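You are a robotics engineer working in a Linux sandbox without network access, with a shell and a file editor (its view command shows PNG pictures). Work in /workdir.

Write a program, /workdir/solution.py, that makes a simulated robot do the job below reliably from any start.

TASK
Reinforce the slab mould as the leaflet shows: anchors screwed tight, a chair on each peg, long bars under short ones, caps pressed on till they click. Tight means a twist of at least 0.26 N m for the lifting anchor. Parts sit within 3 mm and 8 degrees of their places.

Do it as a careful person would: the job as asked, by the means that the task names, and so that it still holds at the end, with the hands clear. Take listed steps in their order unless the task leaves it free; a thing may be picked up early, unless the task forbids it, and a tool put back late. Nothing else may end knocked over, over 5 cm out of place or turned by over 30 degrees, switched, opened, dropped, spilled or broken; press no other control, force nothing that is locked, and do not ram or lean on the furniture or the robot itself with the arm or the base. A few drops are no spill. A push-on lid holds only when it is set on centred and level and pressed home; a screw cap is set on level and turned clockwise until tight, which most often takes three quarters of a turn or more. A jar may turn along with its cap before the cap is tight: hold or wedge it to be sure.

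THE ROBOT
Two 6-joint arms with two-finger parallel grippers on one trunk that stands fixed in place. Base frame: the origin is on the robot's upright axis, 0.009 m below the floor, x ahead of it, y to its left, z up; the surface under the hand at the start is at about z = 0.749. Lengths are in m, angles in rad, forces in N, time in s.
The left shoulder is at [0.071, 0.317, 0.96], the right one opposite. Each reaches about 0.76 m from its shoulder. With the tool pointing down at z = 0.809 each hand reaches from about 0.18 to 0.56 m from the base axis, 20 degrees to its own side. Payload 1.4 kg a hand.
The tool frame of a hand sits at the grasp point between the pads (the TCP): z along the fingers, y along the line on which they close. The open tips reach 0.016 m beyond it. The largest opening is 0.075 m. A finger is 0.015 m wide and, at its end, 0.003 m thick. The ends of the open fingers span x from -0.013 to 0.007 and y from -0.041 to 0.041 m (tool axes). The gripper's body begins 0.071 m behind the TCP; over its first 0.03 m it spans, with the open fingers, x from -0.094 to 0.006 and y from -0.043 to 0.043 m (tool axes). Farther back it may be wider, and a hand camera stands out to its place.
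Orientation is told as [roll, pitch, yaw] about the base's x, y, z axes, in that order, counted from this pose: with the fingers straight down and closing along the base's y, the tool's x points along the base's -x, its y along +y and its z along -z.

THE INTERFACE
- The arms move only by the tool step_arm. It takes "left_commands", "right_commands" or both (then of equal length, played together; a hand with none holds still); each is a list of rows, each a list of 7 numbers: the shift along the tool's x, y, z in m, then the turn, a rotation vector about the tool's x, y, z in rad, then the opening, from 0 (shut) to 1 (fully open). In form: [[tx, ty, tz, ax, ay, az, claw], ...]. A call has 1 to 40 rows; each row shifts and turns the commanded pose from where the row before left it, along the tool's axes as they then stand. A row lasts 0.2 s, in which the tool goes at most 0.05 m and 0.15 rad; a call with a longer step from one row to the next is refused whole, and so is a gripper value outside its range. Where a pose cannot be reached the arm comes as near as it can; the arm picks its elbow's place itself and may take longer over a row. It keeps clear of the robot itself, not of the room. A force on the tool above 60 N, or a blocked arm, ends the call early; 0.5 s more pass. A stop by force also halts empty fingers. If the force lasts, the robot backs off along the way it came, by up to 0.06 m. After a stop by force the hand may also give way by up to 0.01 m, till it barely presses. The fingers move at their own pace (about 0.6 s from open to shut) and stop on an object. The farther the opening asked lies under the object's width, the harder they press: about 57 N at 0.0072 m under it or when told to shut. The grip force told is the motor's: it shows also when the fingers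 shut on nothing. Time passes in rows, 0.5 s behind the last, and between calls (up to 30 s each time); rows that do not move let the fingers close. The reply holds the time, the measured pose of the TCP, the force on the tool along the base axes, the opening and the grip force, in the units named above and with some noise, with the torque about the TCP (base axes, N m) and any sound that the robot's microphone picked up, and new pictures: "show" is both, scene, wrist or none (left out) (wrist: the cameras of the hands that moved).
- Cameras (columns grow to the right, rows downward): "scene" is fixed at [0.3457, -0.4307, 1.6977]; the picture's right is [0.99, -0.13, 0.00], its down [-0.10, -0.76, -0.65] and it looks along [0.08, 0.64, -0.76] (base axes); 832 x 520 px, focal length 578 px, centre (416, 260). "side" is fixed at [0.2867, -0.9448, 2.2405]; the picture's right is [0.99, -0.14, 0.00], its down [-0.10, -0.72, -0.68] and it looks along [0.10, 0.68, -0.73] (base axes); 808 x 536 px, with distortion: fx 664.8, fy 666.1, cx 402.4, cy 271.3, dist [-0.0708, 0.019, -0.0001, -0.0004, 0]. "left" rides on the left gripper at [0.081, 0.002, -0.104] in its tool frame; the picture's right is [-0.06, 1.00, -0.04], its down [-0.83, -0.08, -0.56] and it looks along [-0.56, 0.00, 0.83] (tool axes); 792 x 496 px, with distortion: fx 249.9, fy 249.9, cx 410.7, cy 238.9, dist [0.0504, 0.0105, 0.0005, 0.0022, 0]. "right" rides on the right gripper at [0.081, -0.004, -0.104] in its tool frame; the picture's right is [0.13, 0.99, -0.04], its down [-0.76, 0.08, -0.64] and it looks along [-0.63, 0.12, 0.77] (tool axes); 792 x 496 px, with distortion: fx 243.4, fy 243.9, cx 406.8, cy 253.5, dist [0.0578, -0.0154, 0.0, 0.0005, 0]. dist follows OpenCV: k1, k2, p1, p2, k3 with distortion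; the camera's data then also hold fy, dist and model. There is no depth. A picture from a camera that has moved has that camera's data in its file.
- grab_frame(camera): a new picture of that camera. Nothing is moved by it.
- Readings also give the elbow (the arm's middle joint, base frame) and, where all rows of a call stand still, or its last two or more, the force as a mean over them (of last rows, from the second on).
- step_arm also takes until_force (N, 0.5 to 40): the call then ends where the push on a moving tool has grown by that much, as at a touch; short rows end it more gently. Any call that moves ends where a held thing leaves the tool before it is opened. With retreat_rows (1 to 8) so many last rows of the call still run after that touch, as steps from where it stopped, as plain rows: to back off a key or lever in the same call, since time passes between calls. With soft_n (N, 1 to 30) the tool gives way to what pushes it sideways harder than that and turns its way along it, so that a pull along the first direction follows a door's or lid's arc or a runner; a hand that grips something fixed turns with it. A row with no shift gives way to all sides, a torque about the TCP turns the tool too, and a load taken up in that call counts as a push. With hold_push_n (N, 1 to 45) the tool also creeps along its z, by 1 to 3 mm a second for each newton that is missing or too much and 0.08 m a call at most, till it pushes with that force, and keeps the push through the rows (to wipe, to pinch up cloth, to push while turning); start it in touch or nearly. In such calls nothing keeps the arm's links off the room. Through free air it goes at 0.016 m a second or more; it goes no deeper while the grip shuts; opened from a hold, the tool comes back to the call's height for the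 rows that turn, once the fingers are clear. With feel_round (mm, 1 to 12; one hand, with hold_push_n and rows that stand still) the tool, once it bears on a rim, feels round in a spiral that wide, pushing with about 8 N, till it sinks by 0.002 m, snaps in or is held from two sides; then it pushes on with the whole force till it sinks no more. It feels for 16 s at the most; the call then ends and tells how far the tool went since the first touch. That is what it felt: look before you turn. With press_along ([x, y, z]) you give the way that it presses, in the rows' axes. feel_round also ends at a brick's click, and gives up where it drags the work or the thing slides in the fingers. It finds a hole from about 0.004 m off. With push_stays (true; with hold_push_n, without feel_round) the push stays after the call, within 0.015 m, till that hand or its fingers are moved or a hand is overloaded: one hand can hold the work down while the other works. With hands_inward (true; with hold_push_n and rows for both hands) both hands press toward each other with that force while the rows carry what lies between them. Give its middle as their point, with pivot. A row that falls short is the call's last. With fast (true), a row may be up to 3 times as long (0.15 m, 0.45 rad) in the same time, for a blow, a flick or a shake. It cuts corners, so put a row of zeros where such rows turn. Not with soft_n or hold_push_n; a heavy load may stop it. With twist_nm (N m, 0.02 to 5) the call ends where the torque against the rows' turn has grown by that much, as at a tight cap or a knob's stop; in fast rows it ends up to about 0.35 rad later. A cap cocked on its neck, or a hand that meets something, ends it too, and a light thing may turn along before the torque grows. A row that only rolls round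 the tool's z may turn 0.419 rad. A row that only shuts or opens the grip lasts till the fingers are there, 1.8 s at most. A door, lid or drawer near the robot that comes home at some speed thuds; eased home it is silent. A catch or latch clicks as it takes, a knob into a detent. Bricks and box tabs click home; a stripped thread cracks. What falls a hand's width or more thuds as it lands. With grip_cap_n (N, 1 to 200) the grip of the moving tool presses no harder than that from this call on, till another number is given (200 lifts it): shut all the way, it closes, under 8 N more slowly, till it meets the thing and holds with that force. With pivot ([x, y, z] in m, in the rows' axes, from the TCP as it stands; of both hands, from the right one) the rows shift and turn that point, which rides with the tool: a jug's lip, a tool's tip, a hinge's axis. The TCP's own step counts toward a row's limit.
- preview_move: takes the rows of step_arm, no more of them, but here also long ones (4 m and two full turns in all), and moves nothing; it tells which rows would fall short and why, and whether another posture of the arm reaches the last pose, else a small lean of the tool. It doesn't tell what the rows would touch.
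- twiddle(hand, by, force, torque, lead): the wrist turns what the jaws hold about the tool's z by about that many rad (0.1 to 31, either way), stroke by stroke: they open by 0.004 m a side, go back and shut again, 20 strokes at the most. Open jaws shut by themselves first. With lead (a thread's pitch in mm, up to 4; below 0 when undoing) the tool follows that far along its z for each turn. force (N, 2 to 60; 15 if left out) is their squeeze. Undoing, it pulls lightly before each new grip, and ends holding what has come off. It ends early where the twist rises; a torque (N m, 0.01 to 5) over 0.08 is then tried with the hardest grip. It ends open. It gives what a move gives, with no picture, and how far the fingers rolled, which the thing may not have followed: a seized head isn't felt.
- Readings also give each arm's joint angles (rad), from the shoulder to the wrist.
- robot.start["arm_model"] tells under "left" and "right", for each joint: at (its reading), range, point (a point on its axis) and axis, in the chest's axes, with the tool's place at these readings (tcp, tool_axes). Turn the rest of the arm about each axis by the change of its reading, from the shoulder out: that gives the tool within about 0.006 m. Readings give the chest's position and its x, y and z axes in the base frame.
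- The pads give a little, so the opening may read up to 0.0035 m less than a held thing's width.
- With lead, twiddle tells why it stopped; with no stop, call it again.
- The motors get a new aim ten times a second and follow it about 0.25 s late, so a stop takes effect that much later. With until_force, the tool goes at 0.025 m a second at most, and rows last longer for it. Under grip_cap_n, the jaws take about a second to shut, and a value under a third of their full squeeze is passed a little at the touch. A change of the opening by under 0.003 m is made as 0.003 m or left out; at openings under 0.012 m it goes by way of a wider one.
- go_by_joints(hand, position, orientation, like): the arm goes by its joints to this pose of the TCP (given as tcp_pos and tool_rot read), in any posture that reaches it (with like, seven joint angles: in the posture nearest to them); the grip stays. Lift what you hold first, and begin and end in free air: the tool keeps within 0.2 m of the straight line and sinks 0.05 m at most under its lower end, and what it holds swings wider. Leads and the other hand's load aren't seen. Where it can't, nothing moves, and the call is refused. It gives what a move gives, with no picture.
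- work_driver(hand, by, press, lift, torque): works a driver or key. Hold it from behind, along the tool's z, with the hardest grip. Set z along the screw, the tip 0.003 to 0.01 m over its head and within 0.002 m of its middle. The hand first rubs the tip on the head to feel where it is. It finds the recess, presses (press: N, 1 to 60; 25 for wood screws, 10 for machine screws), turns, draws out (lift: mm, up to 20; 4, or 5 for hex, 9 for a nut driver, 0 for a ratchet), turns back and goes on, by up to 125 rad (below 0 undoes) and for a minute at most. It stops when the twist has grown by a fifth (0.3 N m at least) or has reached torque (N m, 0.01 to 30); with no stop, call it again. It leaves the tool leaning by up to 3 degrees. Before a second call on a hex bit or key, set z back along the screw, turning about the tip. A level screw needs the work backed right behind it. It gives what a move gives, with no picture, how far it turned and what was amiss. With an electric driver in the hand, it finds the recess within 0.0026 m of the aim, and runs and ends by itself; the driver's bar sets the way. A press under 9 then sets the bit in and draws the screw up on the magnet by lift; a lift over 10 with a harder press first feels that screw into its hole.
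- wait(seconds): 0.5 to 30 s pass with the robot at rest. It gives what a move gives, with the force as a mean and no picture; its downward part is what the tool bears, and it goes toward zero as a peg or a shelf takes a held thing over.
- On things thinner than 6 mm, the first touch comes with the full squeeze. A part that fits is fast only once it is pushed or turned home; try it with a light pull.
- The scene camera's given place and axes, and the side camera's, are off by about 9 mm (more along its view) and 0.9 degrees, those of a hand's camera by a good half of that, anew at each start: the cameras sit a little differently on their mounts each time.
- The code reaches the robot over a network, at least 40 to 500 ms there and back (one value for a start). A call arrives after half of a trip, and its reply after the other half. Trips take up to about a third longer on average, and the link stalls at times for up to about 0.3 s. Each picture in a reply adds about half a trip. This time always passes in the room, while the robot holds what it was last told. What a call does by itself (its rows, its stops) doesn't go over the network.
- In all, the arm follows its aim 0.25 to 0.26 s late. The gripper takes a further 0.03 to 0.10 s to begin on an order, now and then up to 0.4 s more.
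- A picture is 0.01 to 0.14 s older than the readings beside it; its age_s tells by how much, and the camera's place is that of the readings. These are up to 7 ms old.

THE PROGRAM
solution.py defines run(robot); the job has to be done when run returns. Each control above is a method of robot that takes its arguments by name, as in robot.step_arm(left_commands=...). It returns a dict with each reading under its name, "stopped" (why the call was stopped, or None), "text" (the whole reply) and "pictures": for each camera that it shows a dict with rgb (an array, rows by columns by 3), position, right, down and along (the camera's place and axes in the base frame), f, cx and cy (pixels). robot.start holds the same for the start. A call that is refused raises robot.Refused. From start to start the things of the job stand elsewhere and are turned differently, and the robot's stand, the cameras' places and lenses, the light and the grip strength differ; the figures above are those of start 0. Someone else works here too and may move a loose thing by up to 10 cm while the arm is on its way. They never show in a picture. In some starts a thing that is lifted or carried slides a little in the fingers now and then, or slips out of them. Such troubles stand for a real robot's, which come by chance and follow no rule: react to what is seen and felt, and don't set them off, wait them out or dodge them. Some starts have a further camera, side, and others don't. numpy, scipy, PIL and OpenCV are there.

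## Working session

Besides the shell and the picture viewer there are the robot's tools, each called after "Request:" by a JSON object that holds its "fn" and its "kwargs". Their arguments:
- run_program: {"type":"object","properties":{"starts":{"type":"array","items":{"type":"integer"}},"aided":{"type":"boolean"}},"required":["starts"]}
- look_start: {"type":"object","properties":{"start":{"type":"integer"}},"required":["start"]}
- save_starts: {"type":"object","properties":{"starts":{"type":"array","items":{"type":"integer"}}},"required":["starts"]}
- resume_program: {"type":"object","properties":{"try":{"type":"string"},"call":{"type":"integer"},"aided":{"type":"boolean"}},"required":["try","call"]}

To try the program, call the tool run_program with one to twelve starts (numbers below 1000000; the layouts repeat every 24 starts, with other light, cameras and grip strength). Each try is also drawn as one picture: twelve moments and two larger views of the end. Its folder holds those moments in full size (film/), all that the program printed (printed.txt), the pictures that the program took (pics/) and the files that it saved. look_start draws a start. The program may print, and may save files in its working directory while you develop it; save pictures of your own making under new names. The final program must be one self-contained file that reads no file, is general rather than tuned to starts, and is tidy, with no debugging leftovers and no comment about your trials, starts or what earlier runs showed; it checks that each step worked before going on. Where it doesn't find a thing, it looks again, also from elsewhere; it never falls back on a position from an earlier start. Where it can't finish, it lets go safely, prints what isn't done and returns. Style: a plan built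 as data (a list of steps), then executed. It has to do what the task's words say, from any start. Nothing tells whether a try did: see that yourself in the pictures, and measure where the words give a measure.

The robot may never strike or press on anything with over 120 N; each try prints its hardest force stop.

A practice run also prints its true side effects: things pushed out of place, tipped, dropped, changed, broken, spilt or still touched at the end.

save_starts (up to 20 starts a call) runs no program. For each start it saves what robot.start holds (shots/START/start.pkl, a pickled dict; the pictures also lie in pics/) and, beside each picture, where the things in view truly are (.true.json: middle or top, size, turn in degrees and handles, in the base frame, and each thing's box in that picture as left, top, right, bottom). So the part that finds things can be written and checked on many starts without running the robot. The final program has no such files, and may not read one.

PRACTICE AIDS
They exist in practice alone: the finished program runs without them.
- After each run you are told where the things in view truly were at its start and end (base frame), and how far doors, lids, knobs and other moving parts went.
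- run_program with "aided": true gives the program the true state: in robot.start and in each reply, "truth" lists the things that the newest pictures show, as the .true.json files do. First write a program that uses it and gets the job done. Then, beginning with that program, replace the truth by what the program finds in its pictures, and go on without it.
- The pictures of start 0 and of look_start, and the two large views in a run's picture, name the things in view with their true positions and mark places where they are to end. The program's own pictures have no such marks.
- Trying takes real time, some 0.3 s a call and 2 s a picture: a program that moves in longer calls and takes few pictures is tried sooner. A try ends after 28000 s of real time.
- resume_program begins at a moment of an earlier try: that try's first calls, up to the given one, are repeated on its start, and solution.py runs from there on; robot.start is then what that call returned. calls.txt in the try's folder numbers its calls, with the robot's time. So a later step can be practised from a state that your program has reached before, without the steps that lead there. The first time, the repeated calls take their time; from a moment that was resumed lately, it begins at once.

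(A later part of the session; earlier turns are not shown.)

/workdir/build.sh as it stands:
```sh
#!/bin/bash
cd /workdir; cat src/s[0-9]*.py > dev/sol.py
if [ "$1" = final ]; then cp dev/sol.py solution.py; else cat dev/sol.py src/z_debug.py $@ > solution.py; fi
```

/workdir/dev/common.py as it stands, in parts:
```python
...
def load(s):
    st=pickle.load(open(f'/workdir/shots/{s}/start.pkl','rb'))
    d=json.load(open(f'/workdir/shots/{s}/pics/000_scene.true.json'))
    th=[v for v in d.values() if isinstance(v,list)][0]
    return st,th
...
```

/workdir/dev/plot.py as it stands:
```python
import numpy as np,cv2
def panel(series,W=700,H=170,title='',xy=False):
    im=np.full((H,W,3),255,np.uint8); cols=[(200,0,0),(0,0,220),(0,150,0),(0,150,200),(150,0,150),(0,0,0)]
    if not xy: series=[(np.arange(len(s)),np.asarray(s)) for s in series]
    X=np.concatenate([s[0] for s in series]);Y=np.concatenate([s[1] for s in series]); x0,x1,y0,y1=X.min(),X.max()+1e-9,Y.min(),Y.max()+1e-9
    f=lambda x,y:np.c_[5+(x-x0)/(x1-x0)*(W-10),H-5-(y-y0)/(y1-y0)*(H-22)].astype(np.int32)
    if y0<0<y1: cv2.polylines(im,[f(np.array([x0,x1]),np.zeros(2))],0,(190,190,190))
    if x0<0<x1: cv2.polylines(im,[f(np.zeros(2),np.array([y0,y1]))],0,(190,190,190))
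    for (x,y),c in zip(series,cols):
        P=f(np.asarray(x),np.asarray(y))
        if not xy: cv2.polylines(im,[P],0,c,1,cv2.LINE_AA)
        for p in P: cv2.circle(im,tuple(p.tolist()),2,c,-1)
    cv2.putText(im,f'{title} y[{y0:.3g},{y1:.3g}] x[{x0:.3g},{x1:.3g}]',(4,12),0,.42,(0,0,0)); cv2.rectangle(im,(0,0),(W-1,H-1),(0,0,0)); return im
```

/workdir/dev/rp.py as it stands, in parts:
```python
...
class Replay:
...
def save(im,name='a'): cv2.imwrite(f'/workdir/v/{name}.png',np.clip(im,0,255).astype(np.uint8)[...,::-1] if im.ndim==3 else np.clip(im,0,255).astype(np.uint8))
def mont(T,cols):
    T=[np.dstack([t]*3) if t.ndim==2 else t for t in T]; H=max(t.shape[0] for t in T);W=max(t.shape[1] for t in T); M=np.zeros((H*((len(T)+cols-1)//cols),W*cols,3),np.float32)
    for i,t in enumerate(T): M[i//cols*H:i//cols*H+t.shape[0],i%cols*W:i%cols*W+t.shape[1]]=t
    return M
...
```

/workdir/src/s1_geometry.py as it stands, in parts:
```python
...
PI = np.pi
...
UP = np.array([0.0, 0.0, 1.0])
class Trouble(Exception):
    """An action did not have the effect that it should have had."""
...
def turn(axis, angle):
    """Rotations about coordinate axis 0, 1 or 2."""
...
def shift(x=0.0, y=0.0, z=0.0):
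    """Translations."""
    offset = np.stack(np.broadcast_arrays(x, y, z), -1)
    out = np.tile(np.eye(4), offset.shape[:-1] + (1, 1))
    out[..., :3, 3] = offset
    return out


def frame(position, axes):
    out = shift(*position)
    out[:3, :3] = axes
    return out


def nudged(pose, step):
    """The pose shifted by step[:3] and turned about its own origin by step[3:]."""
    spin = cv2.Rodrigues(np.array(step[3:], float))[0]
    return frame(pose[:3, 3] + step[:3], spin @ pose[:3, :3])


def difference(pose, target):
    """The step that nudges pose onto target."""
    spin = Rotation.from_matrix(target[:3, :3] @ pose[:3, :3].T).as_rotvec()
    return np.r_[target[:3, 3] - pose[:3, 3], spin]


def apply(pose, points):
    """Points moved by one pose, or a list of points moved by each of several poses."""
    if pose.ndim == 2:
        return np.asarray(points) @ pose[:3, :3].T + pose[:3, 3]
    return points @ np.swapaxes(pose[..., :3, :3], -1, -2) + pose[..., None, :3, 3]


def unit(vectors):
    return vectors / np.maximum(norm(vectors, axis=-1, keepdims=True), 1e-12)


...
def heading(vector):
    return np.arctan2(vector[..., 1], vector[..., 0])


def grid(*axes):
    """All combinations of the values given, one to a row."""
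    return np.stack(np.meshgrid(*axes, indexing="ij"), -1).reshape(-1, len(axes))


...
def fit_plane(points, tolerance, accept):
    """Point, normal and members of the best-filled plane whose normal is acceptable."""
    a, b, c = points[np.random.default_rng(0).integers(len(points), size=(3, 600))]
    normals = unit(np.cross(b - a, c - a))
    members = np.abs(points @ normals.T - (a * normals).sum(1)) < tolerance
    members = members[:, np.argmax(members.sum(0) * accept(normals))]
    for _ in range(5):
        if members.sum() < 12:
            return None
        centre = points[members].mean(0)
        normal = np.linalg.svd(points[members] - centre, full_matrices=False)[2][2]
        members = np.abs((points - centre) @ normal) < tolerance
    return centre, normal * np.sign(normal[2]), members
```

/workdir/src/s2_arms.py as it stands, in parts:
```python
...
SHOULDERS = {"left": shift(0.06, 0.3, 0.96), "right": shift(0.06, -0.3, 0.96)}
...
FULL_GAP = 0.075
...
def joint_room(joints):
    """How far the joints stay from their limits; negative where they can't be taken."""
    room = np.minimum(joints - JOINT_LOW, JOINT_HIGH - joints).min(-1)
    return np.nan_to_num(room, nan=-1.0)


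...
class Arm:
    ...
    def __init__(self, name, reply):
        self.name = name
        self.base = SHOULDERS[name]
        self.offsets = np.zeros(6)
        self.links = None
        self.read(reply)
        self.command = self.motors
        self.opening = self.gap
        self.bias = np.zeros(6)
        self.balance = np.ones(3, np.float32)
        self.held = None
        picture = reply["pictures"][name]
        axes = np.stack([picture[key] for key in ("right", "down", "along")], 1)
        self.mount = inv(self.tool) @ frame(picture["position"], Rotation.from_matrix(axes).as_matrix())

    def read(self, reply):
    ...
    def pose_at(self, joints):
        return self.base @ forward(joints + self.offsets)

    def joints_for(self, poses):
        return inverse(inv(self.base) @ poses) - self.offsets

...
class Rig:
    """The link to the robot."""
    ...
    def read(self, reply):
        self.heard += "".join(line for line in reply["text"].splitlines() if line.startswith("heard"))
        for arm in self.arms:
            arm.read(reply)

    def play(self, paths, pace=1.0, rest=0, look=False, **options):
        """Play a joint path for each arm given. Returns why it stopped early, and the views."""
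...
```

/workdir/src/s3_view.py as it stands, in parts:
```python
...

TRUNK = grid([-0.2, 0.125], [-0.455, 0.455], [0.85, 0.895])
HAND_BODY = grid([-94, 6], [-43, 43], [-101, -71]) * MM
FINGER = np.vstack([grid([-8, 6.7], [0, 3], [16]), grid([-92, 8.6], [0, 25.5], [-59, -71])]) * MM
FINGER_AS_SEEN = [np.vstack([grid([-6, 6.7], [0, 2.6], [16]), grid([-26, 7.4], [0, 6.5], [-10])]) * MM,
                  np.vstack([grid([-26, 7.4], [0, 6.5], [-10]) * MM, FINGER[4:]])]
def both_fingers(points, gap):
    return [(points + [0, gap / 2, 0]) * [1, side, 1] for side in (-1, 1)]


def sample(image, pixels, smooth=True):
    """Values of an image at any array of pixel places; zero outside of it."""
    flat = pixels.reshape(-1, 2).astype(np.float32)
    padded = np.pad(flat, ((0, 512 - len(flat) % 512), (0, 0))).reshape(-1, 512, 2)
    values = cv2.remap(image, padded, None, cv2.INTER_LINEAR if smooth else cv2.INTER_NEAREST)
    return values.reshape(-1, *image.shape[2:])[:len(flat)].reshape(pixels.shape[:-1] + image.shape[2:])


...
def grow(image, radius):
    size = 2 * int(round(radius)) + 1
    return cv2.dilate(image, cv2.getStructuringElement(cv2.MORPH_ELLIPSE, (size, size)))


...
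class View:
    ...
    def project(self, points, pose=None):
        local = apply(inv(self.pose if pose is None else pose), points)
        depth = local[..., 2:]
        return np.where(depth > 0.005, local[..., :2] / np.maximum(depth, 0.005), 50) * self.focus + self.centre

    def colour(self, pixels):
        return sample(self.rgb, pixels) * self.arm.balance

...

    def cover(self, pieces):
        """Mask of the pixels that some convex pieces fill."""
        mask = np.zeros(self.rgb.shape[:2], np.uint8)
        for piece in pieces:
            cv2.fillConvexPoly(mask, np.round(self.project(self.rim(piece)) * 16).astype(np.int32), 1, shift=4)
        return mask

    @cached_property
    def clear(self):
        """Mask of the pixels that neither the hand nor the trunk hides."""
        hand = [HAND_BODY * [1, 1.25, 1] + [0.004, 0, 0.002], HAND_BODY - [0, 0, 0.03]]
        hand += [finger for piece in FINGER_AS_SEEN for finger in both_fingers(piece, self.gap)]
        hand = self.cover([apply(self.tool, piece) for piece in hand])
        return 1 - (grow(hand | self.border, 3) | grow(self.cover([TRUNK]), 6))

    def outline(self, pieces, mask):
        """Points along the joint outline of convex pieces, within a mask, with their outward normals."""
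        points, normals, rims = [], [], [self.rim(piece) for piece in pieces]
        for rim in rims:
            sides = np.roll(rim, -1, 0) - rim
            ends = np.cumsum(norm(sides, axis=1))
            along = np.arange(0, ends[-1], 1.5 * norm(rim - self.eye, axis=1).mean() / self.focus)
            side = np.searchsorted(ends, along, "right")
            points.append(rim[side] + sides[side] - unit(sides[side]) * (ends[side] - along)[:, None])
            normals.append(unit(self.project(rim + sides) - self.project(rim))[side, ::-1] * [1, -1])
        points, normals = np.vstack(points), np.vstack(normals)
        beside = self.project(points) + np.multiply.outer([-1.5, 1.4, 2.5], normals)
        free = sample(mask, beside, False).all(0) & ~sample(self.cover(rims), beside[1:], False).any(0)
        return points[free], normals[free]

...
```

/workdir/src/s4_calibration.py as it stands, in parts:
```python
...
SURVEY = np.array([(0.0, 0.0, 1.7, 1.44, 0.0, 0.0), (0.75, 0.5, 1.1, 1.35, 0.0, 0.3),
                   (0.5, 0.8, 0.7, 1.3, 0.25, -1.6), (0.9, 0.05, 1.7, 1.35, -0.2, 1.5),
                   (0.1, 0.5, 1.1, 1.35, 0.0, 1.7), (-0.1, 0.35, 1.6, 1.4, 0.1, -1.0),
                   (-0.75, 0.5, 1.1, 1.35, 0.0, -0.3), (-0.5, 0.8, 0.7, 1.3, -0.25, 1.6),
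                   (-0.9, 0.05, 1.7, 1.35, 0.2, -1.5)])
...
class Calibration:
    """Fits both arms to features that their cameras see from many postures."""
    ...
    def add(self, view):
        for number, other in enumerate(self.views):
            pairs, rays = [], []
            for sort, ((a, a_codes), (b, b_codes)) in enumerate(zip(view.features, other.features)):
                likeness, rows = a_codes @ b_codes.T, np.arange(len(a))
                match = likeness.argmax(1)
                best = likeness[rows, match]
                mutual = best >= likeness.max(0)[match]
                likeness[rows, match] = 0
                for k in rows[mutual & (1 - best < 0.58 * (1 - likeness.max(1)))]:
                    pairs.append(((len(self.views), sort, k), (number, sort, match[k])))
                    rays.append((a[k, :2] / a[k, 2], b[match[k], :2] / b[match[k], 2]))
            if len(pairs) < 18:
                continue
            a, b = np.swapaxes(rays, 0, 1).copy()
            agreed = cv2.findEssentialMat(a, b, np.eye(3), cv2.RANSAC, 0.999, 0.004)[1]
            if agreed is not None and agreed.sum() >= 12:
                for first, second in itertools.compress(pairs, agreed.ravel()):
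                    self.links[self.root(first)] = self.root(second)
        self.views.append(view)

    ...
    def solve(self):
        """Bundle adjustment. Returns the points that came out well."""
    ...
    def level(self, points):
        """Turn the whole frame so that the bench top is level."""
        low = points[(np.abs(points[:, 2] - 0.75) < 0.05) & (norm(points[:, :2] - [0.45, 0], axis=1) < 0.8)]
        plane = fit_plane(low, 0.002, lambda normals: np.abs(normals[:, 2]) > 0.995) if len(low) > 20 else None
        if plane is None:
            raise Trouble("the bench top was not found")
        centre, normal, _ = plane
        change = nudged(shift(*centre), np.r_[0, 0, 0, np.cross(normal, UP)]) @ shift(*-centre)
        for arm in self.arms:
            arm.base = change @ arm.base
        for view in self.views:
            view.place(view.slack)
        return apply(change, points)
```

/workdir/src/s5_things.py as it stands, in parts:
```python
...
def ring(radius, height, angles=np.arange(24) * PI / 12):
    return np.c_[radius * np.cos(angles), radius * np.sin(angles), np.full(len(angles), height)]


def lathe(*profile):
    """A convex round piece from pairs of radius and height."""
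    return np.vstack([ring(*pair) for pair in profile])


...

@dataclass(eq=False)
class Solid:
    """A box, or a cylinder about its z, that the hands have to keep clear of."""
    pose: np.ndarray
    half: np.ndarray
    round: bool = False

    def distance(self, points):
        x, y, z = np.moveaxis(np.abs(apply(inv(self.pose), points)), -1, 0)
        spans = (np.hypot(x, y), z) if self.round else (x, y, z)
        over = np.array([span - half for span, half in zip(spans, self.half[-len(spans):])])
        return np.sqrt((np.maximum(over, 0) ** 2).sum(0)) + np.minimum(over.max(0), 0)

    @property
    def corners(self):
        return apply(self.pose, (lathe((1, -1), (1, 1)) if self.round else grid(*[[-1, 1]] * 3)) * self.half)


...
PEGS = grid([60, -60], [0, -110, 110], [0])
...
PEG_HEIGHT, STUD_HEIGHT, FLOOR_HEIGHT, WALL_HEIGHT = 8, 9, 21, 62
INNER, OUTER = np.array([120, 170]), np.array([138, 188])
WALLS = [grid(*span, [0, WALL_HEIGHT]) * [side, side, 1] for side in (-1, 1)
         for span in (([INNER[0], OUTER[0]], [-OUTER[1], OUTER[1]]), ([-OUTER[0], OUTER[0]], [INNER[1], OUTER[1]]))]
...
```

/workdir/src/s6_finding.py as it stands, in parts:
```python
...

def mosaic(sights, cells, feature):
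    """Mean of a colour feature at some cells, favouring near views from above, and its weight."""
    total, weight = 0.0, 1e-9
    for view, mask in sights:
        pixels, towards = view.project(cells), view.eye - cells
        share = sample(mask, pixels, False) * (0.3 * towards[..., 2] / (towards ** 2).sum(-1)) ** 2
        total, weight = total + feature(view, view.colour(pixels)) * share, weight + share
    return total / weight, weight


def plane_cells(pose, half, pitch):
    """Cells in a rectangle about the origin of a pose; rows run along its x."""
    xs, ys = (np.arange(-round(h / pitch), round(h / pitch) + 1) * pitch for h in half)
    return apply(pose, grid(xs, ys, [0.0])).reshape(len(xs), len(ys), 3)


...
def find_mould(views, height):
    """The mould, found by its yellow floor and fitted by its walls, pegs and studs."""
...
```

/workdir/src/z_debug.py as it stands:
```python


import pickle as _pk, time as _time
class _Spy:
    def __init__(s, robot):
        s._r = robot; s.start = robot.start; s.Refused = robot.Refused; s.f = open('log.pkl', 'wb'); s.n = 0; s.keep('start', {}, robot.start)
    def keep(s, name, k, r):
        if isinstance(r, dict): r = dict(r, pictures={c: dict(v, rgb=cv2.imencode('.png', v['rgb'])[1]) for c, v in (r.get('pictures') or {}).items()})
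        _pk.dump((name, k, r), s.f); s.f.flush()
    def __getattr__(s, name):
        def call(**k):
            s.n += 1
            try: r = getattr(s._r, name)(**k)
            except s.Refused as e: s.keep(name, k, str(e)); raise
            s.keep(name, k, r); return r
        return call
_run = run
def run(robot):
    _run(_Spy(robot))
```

```bash
cd /workdir && python3 - <<'EOF'
p='src/s3_view.py'; s=open(p).read()
s=s.replace("grid([-0.2, 0.125], [-0.455, 0.455], [0.85, 0.895])","grid([-0.2, 0.16], [-0.43, 0.43], [0.8, 0.86])")
open(p,'w').write(s)
p='src/s5_things.py'; s=open(p).read()
s=s.replace('''    @property
    def corners(self):''','''    def hides(self, points, eye):
        """Whether the box round this solid lies between an eye and each point."""
        start, end = apply(inv(self.pose), eye), apply(inv(self.pose), points)
        shares = np.array([(side * self.half - start) / (end - start + 1e-12) for side in (-1, 1)])
        return np.maximum(shares.min(0).max(-1), 0) < np.minimum(shares.max(0).min(-1), 1)

    @property
    def corners(self):''').replace('''@dataclass(eq=False)
class Kind:''','''def box(corners, pose=np.eye(4)):
    return Solid(pose @ shift(*corners.mean(0)), np.ptp(corners, axis=0) / 2)


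@dataclass(eq=False)
class Kind:''').replace("156.5","155").replace("106)","105)")
open(p,'w').write(s)
p='src/s4_calibration.py'; s=open(p).read()
s=s.replace('''            pairs, rays = [], []
''','''            if norm(view.eye - other.eye) > 0.6:
                continue
            pairs, rays = [], []
''')
open(p,'w').write(s)
p='src/s6_finding.py'; s=open(p).read()
s+='''def find_leaflet(views, points, ground):
    """The board that leans behind the mould, found by its print and its brightness."""
    x, y, z = apply(inv(ground), points).T
    raised = points[(x > 0.17) & (x < 0.6) & (np.abs(y) < 0.4) & (z > 0.02) & (z < 0.3)]
    plane = fit_plane(raised, 0.003, lambda normals: np.abs(np.abs(normals[:, 2]) - 0.5) < 0.25)
    if plane is None:
        raise Trouble("the leaflet's board was not found")
    centre, normal, _ = plane
    face = shift(*centre) @ turn(2, heading(-normal)) @ turn(1, -np.arccos(normal[2]))
    face = face @ shift(LEAFLET_HALF[0] - (centre[2] - ground[2, 3]) / face[2, 0])
    cells = plane_cells(face, (0.1, 0.45), 0.005)
    bright, _ = mosaic([(view, view.clear) for view in views], cells, lambda _, colour: colour[..., 0], normal)
    window = np.ones(round(2 * LEAFLET_HALF[1] / 0.005) | 1)
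    middle = cells[len(cells) // 2, np.argmax(np.convolve(np.quantile(bright, 0.7, axis=0), window, "same"))]
    return Solid(frame(middle - normal * LEAFLET_HALF[2], face[:3, :3]), LEAFLET_HALF)


class Bench:
    """What is known of the bench and of the things on it."""

    def __init__(self, views, points):
        self.mould = find_mould(views, np.median(points[np.abs(points[:, 2] - 0.75) < 0.05, 2]) - 0.005)
        if self.mould.match < 0.3:
            raise Trouble("the mould was not found")
        self.size = self.mould.size
        self.ground = self.mould.pose @ shift(z=-FLOOR_HEIGHT * self.size)
        self.height = self.ground[2, 3]
        self.leaflet = find_leaflet(views, points, self.ground)
        self.walls = [box(wall * self.size, self.mould.pose) for wall in WALLS]
        self.plate = Solid(self.ground, np.r_[OUTER, FLOOR_HEIGHT] * self.size)
        self.robot = [box(TRUNK)] + [Solid(pose, np.array([0.07, 0.07, 0.12]), True) for pose in SHOULDERS.values()]
        self.rack, self.parts = [], []

    def solids(self, but=None):
        return ([self.leaflet, self.plate] + self.walls + self.rack + self.robot
                + [part.solid for part in self.parts if part is not but])

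    def clearance(self, poses, balls, but=None, most=0.04):
        """How far some balls (rows of x, y, z, radius) stay from everything, at each of several poses."""
        points = apply(poses, balls[:, :3])
        room = np.minimum((points[..., 2] - balls[:, 3]).min(1) - self.height, most)
        low, high = (points - balls[:, 3:]).min(1) - most, (points + balls[:, 3:]).max(1) + most
        for solid in self.solids(but):
            corners = solid.corners
            near = ((corners.max(0) > low) & (corners.min(0) < high)).all(1)
            if near.any():
                room[near] = np.minimum(room[near], (solid.distance(points[near]) - balls[:, 3]).min(1))
        return room

    def worth(self, lens, cameras, points):
        """How well a camera like that of the view lens sees each point from each of several poses."""
        eyes = cameras[:, None, :3, 3]
        seen = sample(1 - grow(1 - lens.clear, 20), lens.project(points, cameras), False) > 0
        for solid in self.walls + [self.leaflet, self.robot[0]]:
            seen &= ~solid.hides(points, eyes)
        towards = eyes - points
        return seen * np.clip(unit(towards)[..., 2], 0, 0.85) * 0.2 / np.maximum(norm(towards, axis=-1), 0.17)


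'''
s=s.replace("def mosaic(sights, cells, feature):","def mosaic(sights, cells, feature, normal=UP):").replace("0.3 * towards[..., 2] /","0.3 * (towards @ normal) /").replace("favouring near views from above","favouring views from near and square on")
s=s.replace("def mosaic(","LEAFLET_HALF = np.array([0.155, 0.215, 0.004])\n\n\ndef mosaic(",1)
open(p,'w').write(s)
p='src/s1_geometry.py'; s=open(p).read()
s=s.replace('''acceptable."""
''','''acceptable."""
    if len(points) < 12:
        return None
''')
open(p,'w').write(s)
p='src/s4_calibration.py'; s=open(p).read()
s=s.replace(" if len(low) > 20 else None","")
open(p,'w').write(s)
EOF
cat > src/s7_moving.py <<'EOF'
# ---------------------------------------------------------------------------- moving about

PARKED = {"left": np.array([0.9, 0.0, 1.6, 1.4, 0.0, 0.0]), "right": np.array([-0.9, 0.0, 1.6, 1.4, 0.0, 0.0])}
FREE_AIR = 0.025


def loop(corners, spacing):
    """Points along a closed polygon."""
    return np.vstack([np.linspace(a, b, int(norm(b - a) / spacing) + 1, endpoint=False)
                      for a, b in zip(corners, np.roll(corners, -1, 0))])


def hand_balls(arm, shut, wide):
    """Balls that stand for a hand whose fingers move between two openings."""
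    order, points = [0, 1, 3, 2], []
    tip, root = (FINGER[rows][order] + np.outer([0, 1, 1, 0], [0, (wide - shut) / 2, 0])
                 for rows in (slice(0, 4), slice(4, 12, 2)))
    for share in np.linspace(0, 1, 12) ** 1.4:
        points += both_fingers(loop(tip + (root - tip) * share, 0.008 + 0.012 * share), shut)
    points = np.vstack(points + [loop(HAND_BODY[k::2][order], 0.015) for k in (0, 1)])
    stalk = np.linspace([*arm.mount[:3, 3], 0.021], [0, 0, -0.125, 0.012], 5)
    wrist = np.linspace([-0.044, 0, -0.125, 0.04], [-0.044, 0, -0.24, 0.045], 5)
    return np.vstack([np.c_[points, np.zeros(len(points))], stalk, wrist])


def part_balls(part, pose):
    """Balls that stand for a part at some pose."""
    radius, _, half = part.solid.half
    if half > 5 * radius:
        return np.c_[apply(pose, grid([0], [0], np.linspace(radius - half, half - radius, 40))), np.full(40, radius)]
    points = lathe((radius, -half), (radius, 0), (radius, half))[::2]
    return np.c_[apply(pose, points), np.zeros(len(points))]


class Mover:
    """Takes the hands through free air and points their cameras."""

    def __init__(self, rig, bench):
        self.rig, self.bench = rig, bench
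        self.random = np.random.default_rng(0)

    def balls(self, arm):
        hand = hand_balls(arm, arm.gap, max(arm.gap, arm.opening))
        return hand if arm.held is None else np.vstack([hand, part_balls(arm.held, arm.hold)])

    def shortfall(self, arm, path):
        """By how much a joint path lacks room. It may begin in a tight place, if it leads away from it."""
        joints = np.vstack([np.linspace(a, b, int(np.abs(b - a).max() / 0.08) + 8) for a, b in zip(path, path[1:])])
        poses = arm.pose_at(joints)
        room = self.bench.clearance(poses, self.balls(arm), arm.held)
        gone = norm(poses[:, :3, 3] - poses[0, :3, 3], axis=1)
        return (np.minimum(0.8 * room[0] + 0.12 * gone, FREE_AIR) - room).max()

    def roomiest(self, arm, paths):
        """The first of some paths that has room, or else the one that comes nearest to it."""
        tried = []
        for path in paths:
            tried.append((self.shortfall(arm, path), len(tried), path))
            if tried[-1][0] <= 0:
                break
        if not tried or min(tried)[0] > 0.012:
            raise Trouble("no free way was found for the hand")
        return min(tried)[2]

    def way_up(self, arm, joints):
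        """A joint path from a posture to one in which hand and load are above everything."""
        pose, balls = arm.pose_at(joints), self.balls(arm)
        level = self.bench.height + (FLOOR_HEIGHT + WALL_HEIGHT) * self.bench.size + FREE_AIR

        def lowest(poses):
            return (apply(poses, balls[:, :3])[..., 2] - balls[:, 3]).min(-1)

        if lowest(pose) > level and self.bench.clearance(pose[None], balls, arm.held)[0] > FREE_AIR:
            return [joints]
        outward = turn(2, joints[0])[:3, :3]
        boldness = np.linspace(0, 1.5, 300)[:, None]
        steps = self.random.normal([-0.05, 0, 0.03, 0, -0.15, 0], [0.07, 0.05, 0.03, 0.1, 0.25, 0.1], (300, 6))
        steps = (steps * boldness) @ block_diag(outward, outward).T + np.eye(6)[2] * (level + 0.01 - lowest(pose))
        poses = np.array([nudged(pose, step) for step in steps])
        ends = arm.joints_for(poses)
        return self.roomiest(arm, [[joints, end] for end in ends[(joint_room(ends) > 0.02) & (lowest(poses) > level)][:60]])

    def route(self, arm, goal):
        rise, fall = self.way_up(arm, arm.links), self.way_up(arm, goal)
        a, b = rise[-1], fall[-1]
        high = np.r_[(a + b)[0] / 2, 0.3, 1.2, 1.4, 0, (a + b)[5] / 2]
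        vias = (a + b) / 2 + np.linspace(0.2, 1.2, 40)[:, None] * (self.random.normal(high, 0.2, (40, 6)) - (a + b) / 2)
        over = self.roomiest(arm, [[a, b]] + [[a, via, b] for via in vias[joint_room(vias) > 0.02]])
        return rise[1:] + over[1:] + fall[-2::-1]

    def go(self, arm, goal, look=False):
        """Take an arm to some joint angles, with the other arm parked."""
        for other in self.rig.arms:
            if other is not arm and np.abs(other.links - PARKED[other.name]).max() > 0.1:
                self.follow(other, self.route(other, PARKED[other.name]))
        return self.follow(arm, self.route(arm, goal), look=look)

    def follow(self, arm, path, **options):
        stop, views = self.rig.play({arm: path}, pace=0.7, **options)
        if stop:
            raise Trouble(f"the {arm.name} hand was stopped: {stop}")
        return views

    def look_at(self, points, need=1.0, arms=None, unlike=()):
        """Take a picture from where some points show best, and from another side than the views unlike."""
        options = []
        for arm in arms or self.rig.arms:
            joints = self.random.uniform([-0.6, -0.3, 0.5, 0.6, -0.5, -1.9], [0.6, 1.3, 2.4, 1.5, 0.5, 1.9], (4000, 6))
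            aims = self.random.choice(points, len(joints), p=None if np.isscalar(need) else need / need.sum())
            joints[:, 0] = np.clip(joints[:, 0] + heading(aims - arm.base[:3, 3]), -1.3, 1.3)
            poses = arm.pose_at(joints)
            fair = (np.abs(poses[:, 2, 3] - self.bench.height - 0.2) < 0.1) & (poses[:, 2, 2] < -0.55)
            joints, cameras = joints[fair][:700], poses[fair][:700] @ arm.mount
            merit = (self.bench.worth(arm.lens, cameras, points) * need).sum(1)
            for view in unlike:
                sides = unit(cameras[:, :3, 3] - points.mean(0)) - unit(view.eye - points.mean(0))
                merit *= np.minimum(norm(sides, axis=1) / 0.7, 1)
            merit *= 1 - 0.04 * np.abs(joints - arm.links).max(1)
            options += [(merit[k], arm, joints[k]) for k in np.argsort(-merit)[:150]]
        for _, arm, joints in sorted(options, key=lambda option: -option[0]):
            lowered = shift(z=np.array([0, -0.05])) @ arm.pose_at(joints)
            balls = hand_balls(arm, 0, FULL_GAP)
            if (self.bench.clearance(lowered[:1], balls)[0] > FREE_AIR
                    and (apply(lowered[1], balls[:, :3])[:, 2] - balls[:, 3]).min() > self.bench.height + FREE_AIR):
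                arm.opening = FULL_GAP
                return self.go(arm, joints, look=True)[0]
        raise Trouble("no place to look from was found")


EOF
python3 - <<'EOF'
p='/workdir/src/s3_view.py'; s=open(p).read()
a=s.index('    @cached_property\n    def clear'); b=s.index('    def outline')
s=s[:a]+'''    @cached_property
    def hand(self):
        """Mask of the pixels that the hand fills or that lie beyond the picture."""
        pieces = [HAND_BODY * [1, 1.25, 1] + [0.004, 0, 0.004], HAND_BODY - [0, 0, 0.03]]
        pieces += [finger for piece in FINGER_AS_SEEN for finger in both_fingers(piece, self.gap)]
        return self.cover([apply(self.tool, piece) for piece in pieces]) | self.border

    @cached_property
    def clear(self):
        """Mask of the pixels that neither the hand nor the trunk hides."""
        return 1 - (grow(self.hand, 3) | grow(self.cover([TRUNK]), 6))

'''+s[b:]
open(p,'w').write(s)
p='/workdir/src/s6_finding.py'; s=open(p).read()
s=s.replace("1 - grow(1 - lens.clear, 20)","1 - grow(lens.hand, 25)")
open(p,'w').write(s)
p='/workdir/src/s2_arms.py'; s=open(p).read()
s=s.replace("        self.held = None\n","        self.held = self.hold = self.lens = None\n")
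open(p,'w').write(s)
EOF
cat > src/s9_job.py <<'EOF'
# ---------------------------------------------------------------------------- the job

def survey(rig):
    """Calibrate the arms and find the mould. Returns the bench and the views that were taken."""
    calibration = Calibration(rig.arms)
    for arm in rig.arms:
        arm.opening = FULL_GAP
    for joints in SURVEY:
        for view in rig.play({arm: [joints] for arm in rig.arms}, look=True)[1]:
            calibration.add(view)
            view.arm.lens = view
    rig.play({arm: [PARKED[arm.name]] for arm in rig.arms})
    points = calibration.solve()
    bench = Bench(calibration.views, points)
    mover = Mover(rig, bench)
    cells = plane_cells(bench.ground @ shift(0.05, 0, 0.012), (0.3, 0.55), 0.03).reshape(-1, 3)
    cells = cells[(bench.clearance(shift(*cells.T), np.zeros((1, 4))) > 0.01) & (cells[:, 0] > TRUNK[:, 0].max())]
    for arm in rig.arms:
        views = []
        for peg in PEGS[[1, 2, 4, 5]]:
            around = apply(bench.mould.pose, (ring(50, 0)[::3] + peg * 0.6) * bench.size)
            views.append(mover.look_at(around, arms=[arm], unlike=views[-1:]))
            calibration.add(views[-1])
    for _ in range(8):
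        seen = sum(bench.worth(view, view.pose[None], cells)[0] ** 2 for view in calibration.views)
        calibration.add(mover.look_at(cells, need=np.exp(-3 * seen)))
    points = calibration.solve()
    return Bench(calibration.views, points), calibration.views


def run(robot):
    rig = Rig(robot)
    bench, views = survey(rig)
    print(bench.mould.middle, bench.size, bench.mould.match, _time.process_time())
EOF
./build.sh
```

```text
(no output)
```

Request:
{"fn": "run_program", "kwargs": {"starts": [240,244], "aided": true}}

```text
start 240: the program ran to its end; ended at 199 s after 35 calls; force stops 0; side effects: none; picture: runs/021_start240/film.png
truly, at the start (base frame, m): bar chair middle [0.649, 0.188, 0.774], turned -175.0 degrees; bar chair middle [0.657, 0.005, 0.774], turned -113.0 degrees; bar chair middle [0.645, 0.468, 0.774], turned 43.0 degrees; bar chair middle [0.766, 0.164, 0.774], turned -152.0 degrees; bar chair middle [0.386, 0.129, 0.774], turned 141.0 degrees; bar chair middle [0.361, 0.053, 0.774], turned -99.0 degrees; short ribbed bar middle [0.307, 0.817, 0.771], turned -76.0 degrees; short ribbed bar middle [0.319, 0.773, 0.771], turned -76.0 degrees; short ribbed bar middle [0.33, 0.716, 0.771], turned -76.0 degrees; long ribbed bar middle [0.339, 0.692, 0.771], turned -76.0 degrees; long ribbed bar middle [0.35, 0.648, 0.771], turned -76.0 degrees; chair cap middle [0.382, -0.013, 0.757], turned 131.0 degrees; chair cap middle [0.583, -0.024, 0.757], turned 158.0 degrees; chair cap middle [0.627, 0.293, 0.757], turned 77.0 degrees; chair cap middle [0.532, 0.212, 0.757], turned -65.0 degrees; chair cap middle [0.278, 0.187, 0.757], turned -119.0 degrees
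truly, at the end (base frame, m): bar chair middle [0.649, 0.188, 0.774], turned -175.0 degrees; bar chair middle [0.657, 0.005, 0.774], turned -113.0 degrees; bar chair middle [0.645, 0.468, 0.774], turned 43.0 degrees; bar chair middle [0.766, 0.164, 0.774], turned -152.0 degrees; bar chair middle [0.386, 0.129, 0.774], turned 141.0 degrees; bar chair middle [0.361, 0.053, 0.774], turned -99.0 degrees; short ribbed bar middle [0.307, 0.817, 0.771], turned -76.0 degrees; short ribbed bar middle [0.319, 0.773, 0.771], turned -76.0 degrees; short ribbed bar middle [0.33, 0.716, 0.771], turned -76.0 degrees; long ribbed bar middle [0.339, 0.692, 0.771], turned -76.0 degrees; long ribbed bar middle [0.35, 0.648, 0.771], turned -76.0 degrees; chair cap middle [0.382, -0.013, 0.757], turned 131.0 degrees; chair cap middle [0.583, -0.024, 0.757], turned 158.0 degrees; chair cap middle [0.627, 0.293, 0.757], turned 77.0 degrees; chair cap middle [0.532, 0.212, 0.757], turned -65.0 degrees; chair cap middle [0.278, 0.187, 0.757], turned -119.0 degrees
[0.41946704 0.41509835 0.7695448 ] 0.0010759616817185196 0.5223227601547092 42.732449201

start 244: the program ran to its end; ended at 195 s after 31 calls; force stops 0; side effects: none; picture: runs/021_start244/film.png
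truly, at the start (base frame, m): bar chair middle [0.492, -0.497, 0.774], turned 143.0 degrees; bar chair middle [0.272, -0.548, 0.774], turned 67.0 degrees; bar chair middle [0.594, -0.643, 0.774], turned -136.0 degrees; bar chair middle [0.256, -0.297, 0.774], turned -152.0 degrees; bar chair middle [0.317, -0.36, 0.774], turned 107.0 degrees; bar chair middle [0.3, -0.422, 0.774], turned 55.0 degrees; short ribbed bar middle [0.756, 0.191, 0.771], turned -123.0 degrees; short ribbed bar middle [0.733, 0.155, 0.771], turned -123.0 degrees; short ribbed bar middle [0.71, 0.119, 0.771], turned -123.0 degrees; long ribbed bar middle [0.687, 0.083, 0.771], turned -123.0 degrees; long ribbed bar middle [0.664, 0.047, 0.771], turned -123.0 degrees; chair cap middle [0.426, -0.391, 0.757], turned 3.0 degrees; chair cap middle [0.451, -0.576, 0.757], turned -74.0 degrees; chair cap middle [0.609, -0.504, 0.757], turned -14.0 degrees; chair cap middle [0.352, -0.532, 0.757], turned 108.0 degrees; chair cap middle [0.525, -0.443, 0.757], turned 148.0 degrees
truly, at the end (base frame, m): bar chair middle [0.492, -0.497, 0.774], turned 143.0 degrees; bar chair middle [0.272, -0.548, 0.774], turned 67.0 degrees; bar chair middle [0.594, -0.643, 0.774], turned -136.0 degrees; bar chair middle [0.256, -0.297, 0.774], turned -152.0 degrees; bar chair middle [0.317, -0.36, 0.774], turned 107.0 degrees; bar chair middle [0.3, -0.422, 0.774], turned 55.0 degrees; short ribbed bar middle [0.756, 0.191, 0.771], turned -123.0 degrees; short ribbed bar middle [0.733, 0.155, 0.771], turned -123.0 degrees; short ribbed bar middle [0.71, 0.119, 0.771], turned -123.0 degrees; long ribbed bar middle [0.687, 0.083, 0.771], turned -123.0 degrees; long ribbed bar middle [0.664, 0.047, 0.771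], turned -123.0 degrees; chair cap middle [0.426, -0.391, 0.757], turned 3.0 degrees; chair cap middle [0.451, -0.576, 0.757], turned -74.0 degrees; chair cap middle [0.609, -0.504, 0.757], turned -14.0 degrees; chair cap middle [0.352, -0.532, 0.757], turned 108.0 degrees; chair cap middle [0.525, -0.443, 0.757], turned 148.0 degrees
[ 0.52407659 -0.16780449  0.76310095] 0.001066903160262375 0.5629549680166672 42.579488009
```

```bash
cd /workdir && cat > dev/x_hyst.py <<'EOF'

def _run(robot):
    rig = Rig(robot); out=[]; rng=np.random.default_rng(0)
    def to(q,**k):
        rig.play({a:list(q) for a in rig.arms},**k); return [a.motors.copy() for a in rig.arms]
    for q in (np.array([0,.5,1.4,1.2,0,0.]),np.array([0.3,.15,1.75,1.3,0,1.])):
        to([q]); d=np.array([2,4,2,2,2,2])*1e-3
        ks=list(range(0,8))+list(range(8,-8,-1))+list(range(-8,5))
        out.append((d,ks,[np.array(to([q+d*k]))-q for k in ks]))
        for rep in (1,2):
            E=[]
            for i in range(5):
                to([q+rng.normal(0,.03,6)])
                amp=np.array([6,18,8,8,8,8])*1e-3
                E.append(np.array(to([q]+[q+amp*a*(-1)**k for k,a in enumerate(np.linspace(1.4,.2,12)) for _ in range(rep)]+[q]))-q)
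            print(rep,np.round(np.mean(E,0)*1e3,1).tolist(),np.round(np.std(E,0)*1e3,1).tolist())
    _pk.dump(out,open('h.pkl','wb'))
EOF
./build.sh dev/x_hyst.py
```

```text
(no output)
```

Request:
{"fn": "run_program", "kwargs": {"starts": [241], "aided": true}}

```text
start 241: the program ran to its end; ended at 182 s after 116 calls; force stops 0; side effects: none; picture: runs/022_start241/film.png
truly, at the start (base frame, m): bar chair middle [0.564, -0.234, 0.768], turned -26.0 degrees; bar chair middle [0.49, -0.319, 0.768], turned 179.0 degrees; bar chair middle [0.381, -0.345, 0.768], turned 178.0 degrees; bar chair middle [0.52, -0.429, 0.768], turned -68.0 degrees; bar chair middle [0.401, -0.402, 0.768], turned -138.0 degrees; bar chair middle [0.62, -0.08, 0.768], turned 137.0 degrees; short ribbed bar middle [0.459, 0.409, 0.765], turned -96.0 degrees; short ribbed bar middle [0.455, 0.368, 0.765], turned -96.0 degrees; short ribbed bar middle [0.45, 0.325, 0.765], turned -96.0 degrees; long ribbed bar middle [0.445, 0.286, 0.765], turned -96.0 degrees; long ribbed bar middle [0.441, 0.245, 0.765], turned -96.0 degrees; chair cap middle [0.445, -0.223, 0.752], turned -174.0 degrees; chair cap middle [0.662, -0.272, 0.752], turned 58.0 degrees; chair cap middle [0.43, -0.503, 0.752], turned 166.0 degrees; chair cap middle [0.207, -0.079, 0.752], turned 12.0 degrees; chair cap middle [0.228, -0.335, 0.752], turned 152.0 degrees
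truly, at the end (base frame, m): bar chair middle [0.564, -0.234, 0.768], turned -26.0 degrees; bar chair middle [0.49, -0.319, 0.768], turned 179.0 degrees; bar chair middle [0.381, -0.345, 0.768], turned 178.0 degrees; bar chair middle [0.52, -0.429, 0.768], turned -68.0 degrees; bar chair middle [0.401, -0.402, 0.768], turned -138.0 degrees; bar chair middle [0.62, -0.08, 0.768], turned 137.0 degrees; short ribbed bar middle [0.459, 0.409, 0.765], turned -96.0 degrees; short ribbed bar middle [0.455, 0.368, 0.765], turned -96.0 degrees; short ribbed bar middle [0.45, 0.325, 0.765], turned -96.0 degrees; long ribbed bar middle [0.445, 0.286, 0.765], turned -96.0 degrees; long ribbed bar middle [0.441, 0.245, 0.765], turned -96.0 degrees; chair cap middle [0.445, -0.223, 0.752], turned -174.0 degrees; chair cap middle [0.662, -0.272, 0.752], turned 58.0 degrees; chair cap middle [0.43, -0.503, 0.752], turned 166.0 degrees; chair cap middle [0.207, -0.079, 0.752], turned 12.0 degrees; chair cap middle [0.228, -0.335, 0.752], turned 152.0 degrees
1 [[0.6, 0.9, 1.3, 2.7, 0.4, 0.2], [0.8, 6.7, -2.8, 3.7, -1.4, -0.4]] [[1.1, 1.1, 2.8, 3.0, 0.8, 1.8], [1.0, 2.7, 3.1, 2.6, 1.2, 1.8]]
2 [[2.0, 9.0, -6.7, 6.3, -1.2, -0.0], [2.5, 8.5, -7.1, 7.0, -2.4, 0.1]] [[1.0, 1.3, 3.0, 2.0, 1.0, 1.5], [1.2, 0.9, 2.7, 2.8, 1.5, 1.2]]
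1 [[0.4, 11.2, -9.3, 8.2, 0.3, -3.0], [-1.3, 10.1, -8.3, 9.1, -1.0, -1.1]] [[1.9, 2.3, 3.4, 1.9, 0.9, 0.9], [1.9, 1.9, 1.0, 1.1, 0.7, 1.9]]
2 [[-1.7, 10.5, -5.4, 5.6, 1.1, -5.3], [-2.0, 11.5, -8.0, 6.0, 0.7, -5.1]] [[0.7, 1.2, 3.2, 1.8, 1.0, 1.5], [1.8, 1.6, 2.0, 2.4, 0.8, 1.4]]
```

```bash
cd /workdir/dev && rm ../v/a.png; python3 - <<'EOF'
from rp import *
from plot import panel
out=pickle.load(open('../runs/022_start241/h.pkl','rb')); T=[]
for j in range(6):
    T.append(panel([(np.array(ks)*d[j]*1e3,np.array(E)[:,a,j]*1e3) for d,ks,E in out for a in (0,1)],W=420,H=300,title=f'J{j+1}',xy=True))
save(mont(T,3))
EOF
```

```text
(no output)
```

View /workdir/v/a.png

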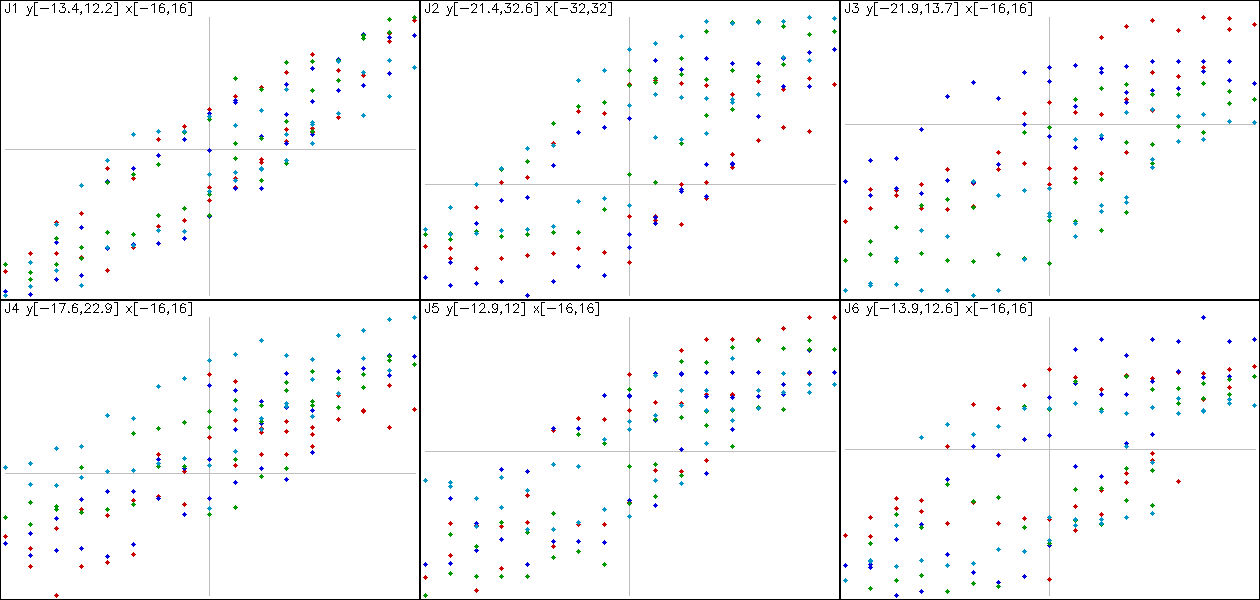

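```bash
cd /workdir/dev && python3 - <<'EOF'
from rp import *
R=Replay('022_start241'); rig=Rig(R); a=rig.arms[0]
for i in range(26):
    r=R.step_arm(); rig.read(r); print(np.round(a.motors*1e3,1),np.round(np.delete(r['left_joint angles'],2)*1e3),r['left_tcp_pos'],r['left_tool_rot'])
R=Replay('021_start240'); rig=Rig(R); D=[]
for i in range(9):
    r=R.step_arm(); rig.read(r); a=rig.arms[0]; p=r['pictures']['left']
    C=frame(p['position'],np.stack([p[k] for k in ('right','down','along')],1)); print(np.round(difference(a.mount,inv(a.pose_at(a.motors))@C)*1e3,2))
print({k:v for k,v in p.items() if k!='rgb'})
EOF
```

```text
[  -4.2  484.9 1391.9 1214.9    3.7  -13.2] [   3.  483. 1393. 1215. 1574.   12.] [0.4228, 0.2985, 0.9347] [0.003, -0.05, 0.009]
[  -3.5  484.9 1392.2 1214.5    3.6  -12.4] [   3.  483. 1393. 1215. 1574.   12.] [0.4228, 0.2988, 0.9346] [0.003, -0.05, 0.009]
[  -2.7  493.  1393.1 1213.6    4.3   -7.7] [   2.  494. 1393. 1213. 1574.    9.] [0.4226, 0.2994, 0.9316] [0.004, -0.042, 0.005]
[  -1.2  492.4 1401.2 1206.1    4.3   -6.2] [   2.  492. 1401. 1206. 1574.    7.] [0.4223, 0.3, 0.9298] [0.004, -0.042, 0.005]
[   0.7  497.3 1403.2 1206.2    5.1   -2.3] [   0.  497. 1403. 1206. 1576.    3.] [0.4216, 0.301, 0.9277] [0.005, -0.035, 0.003]
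[   2.   503.3 1406.6 1205.7    5.    -1. ] [  -2.  503. 1407. 1206. 1576.    2.] [0.4206, 0.3015, 0.9249] [0.005, -0.026, 0.003]
[   2.9  508.6 1406.1 1208.     7.1   -3.1] [  -3.  508. 1407. 1206. 1578.    2.] [0.42, 0.3021, 0.9233] [0.007, -0.019, 0.006]
[   6.8  511.2 1407.3 1209.1    6.9    4.8] [  -7.  511. 1408. 1210. 1578.   -5.] [0.4193, 0.3038, 0.9222] [0.007, -0.014, 0.002]
[  10.6  510.3 1413.6 1206.7    6.9    7.6] [ -10.  511. 1412. 1208. 1578.   -7.] [0.4182, 0.3053, 0.9211] [0.007, -0.011, 0.003]
[  11.9  519.4 1412.8 1209.3   12.     7.9] [ -10.  520. 1414. 1210. 1583.   -7.] [0.4174, 0.3066, 0.9183] [0.012, 0.0, 0.004]
[   9.9  520.6 1412.1 1212.9   12.     5.9] [ -10.  520. 1412. 1213. 1583.   -7.] [0.4167, 0.3058, 0.9182] [0.012, 0.004, 0.004]
[  10.2  518.5 1413.7 1209.3   11.     7.2] [ -10.  520. 1414. 1210. 1581.   -7.] [0.4172, 0.3058, 0.9184] [0.011, 0.0, 0.003]
[   7.3  520.1 1412.1 1211.4   10.     7.3] [  -7.  520. 1412. 1211. 1581.   -7.] [0.4171, 0.3046, 0.9183] [0.01, 0.002, 0.0]
[   8.8  517.6 1413.2 1206.7   10.     6.8] [  -9.  518. 1412. 1208. 1581.   -7.] [0.418, 0.3051, 0.9187] [0.01, -0.004, 0.002]
[   7.1  519.3 1412.5 1207.7   10.     7.1] [  -7.  520. 1412. 1208. 1581.   -7.] [0.4179, 0.3045, 0.9183] [0.01, -0.002, 0.0]
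[   5.7  519.7 1411.2 1206.7    9.     5.7] [  -5.  518. 1412. 1206. 1580.   -7.] [0.4185, 0.3038, 0.9184] [0.009, -0.004, 0.0]
[   4.8  520.2 1401.5 1207.8    6.9    6.8] [  -5.  518. 1403. 1206. 1578.   -5.] [0.4208, 0.3032, 0.9203] [0.007, -0.012, -0.002]
[   3.6  519.4 1402.8 1205.4    6.9    7.6] [  -3.  518. 1403. 1206. 1578.   -5.] [0.4211, 0.3028, 0.9202] [0.007, -0.014, -0.004]
[   2.1  513.8 1401.4 1200.4    2.8    6.1] [  -2.  513. 1401. 1201. 1574.   -5.] [0.4229, 0.3015, 0.9222] [0.003, -0.026, -0.004]
[   1.   514.3 1396.4 1202.9    2.9    3.9] [   0.  515. 1396. 1203. 1573.   -5.] [0.4236, 0.301, 0.9232] [0.003, -0.028, -0.003]
[  -2.7  508.  1392.5 1196.2    1.8    4.3] [   3.  508. 1395. 1194. 1573.   -3.] [0.4265, 0.2995, 0.926] [0.002, -0.045, -0.007]
[  -1.8  501.5 1394.2 1193.9   -4.     0.2] [   2.  501. 1395. 1194. 1567.    2.] [0.4268, 0.2987, 0.9278] [-0.004, -0.052, -0.002]
[  -5.9  500.4 1392.3 1194.8   -6.7   -4.9] [   5.  501. 1393. 1194. 1564.    3.] [0.4271, 0.2965, 0.9286] [-0.007, -0.054, -0.001]
[  -6.7  495.7 1390.8 1192.    -6.7   -4.7] [   7.  496. 1391. 1192. 1564.    5.] [0.4283, 0.2962, 0.9305] [-0.007, -0.063, -0.002]
[  -9.6  487.7 1391.7 1189.1   -6.5   -6.5] [   9.  489. 1391. 1189. 1564.    5.] [0.429, 0.2951, 0.933] [-0.007, -0.073, -0.003]
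[ -11.2  488.  1387.6 1191.   -11.4   -8.2] [  12.  487. 1389. 1189. 1559.    7.] [0.4296, 0.2936, 0.9339] [-0.012, -0.075, -0.003]
[-0.08  0.11 -0.44 -0.17  0.02  1.03]
[ 0.02 -0.17 -0.3  -1.25 -0.93 -0.29]
[-0.01  0.07 -0.08 -2.73 -1.72  0.53]
[-0.1   0.03 -0.32 -0.71 -1.3  -0.54]
[ 0.08  0.07 -0.22 -0.68 -4.05  0.9 ]
[ 0.03 -0.05 -0.43 -1.3  -0.78  1.14]
[-0.05  0.1  -0.31  0.77 -1.14  0.81]
[ 0.04 -0.27 -0.42 -0.92 -2.84 -0.43]
[-0.06  0.2  -0.27 -0.29 -0.28 -0.67]
{'position': array([0.1475, 0.0182, 1.0807]), 'right': array([-0.5512,  0.8324, -0.0576]), 'down': array([0.4823, 0.3743, 0.792 ]), 'along': array([ 0.6808,  0.4088, -0.6077]), 'f': 263.2, 'cx': 408.9, 'cy': 238.0, 'fy': 263.7, 'dist': array([ 0.0182, -0.0105, -0.0011, -0.0011,  0.    ]), 'model': 'radial', 'age_s': 0.039}
```

```bash
cd /workdir && cat > dev/x_hyst.py <<'EOF'

def _run(robot):
    rig = Rig(robot); a=rig.arms[0]; q=np.array([0,.5,1.4,1.2,0,0.]); np.set_printoptions(suppress=True,linewidth=200)
    rig.play({a:[q]})
    for i in range(10):
        r=robot.step_arm(left_commands=[[0,0,0,0,0,0,1]],show='wrist'); rig.read(r); p=r['pictures']['left']
        C=frame(p['position'],np.stack([p[k] for k in ('right','down','along')],1))
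        print(np.round((a.motors-q)*1e3,1),np.round((a.joints_for(C@inv(a.mount))-q)*1e3,1),np.round((np.delete(r['left_joint angles'],2)*[-1,1,1,1,1,-1]-q-[0,0,0,0,PI/2,0])*1e3),r['left_tcp_pos'])
EOF
./build.sh dev/x_hyst.py
```

```text
(no output)
```

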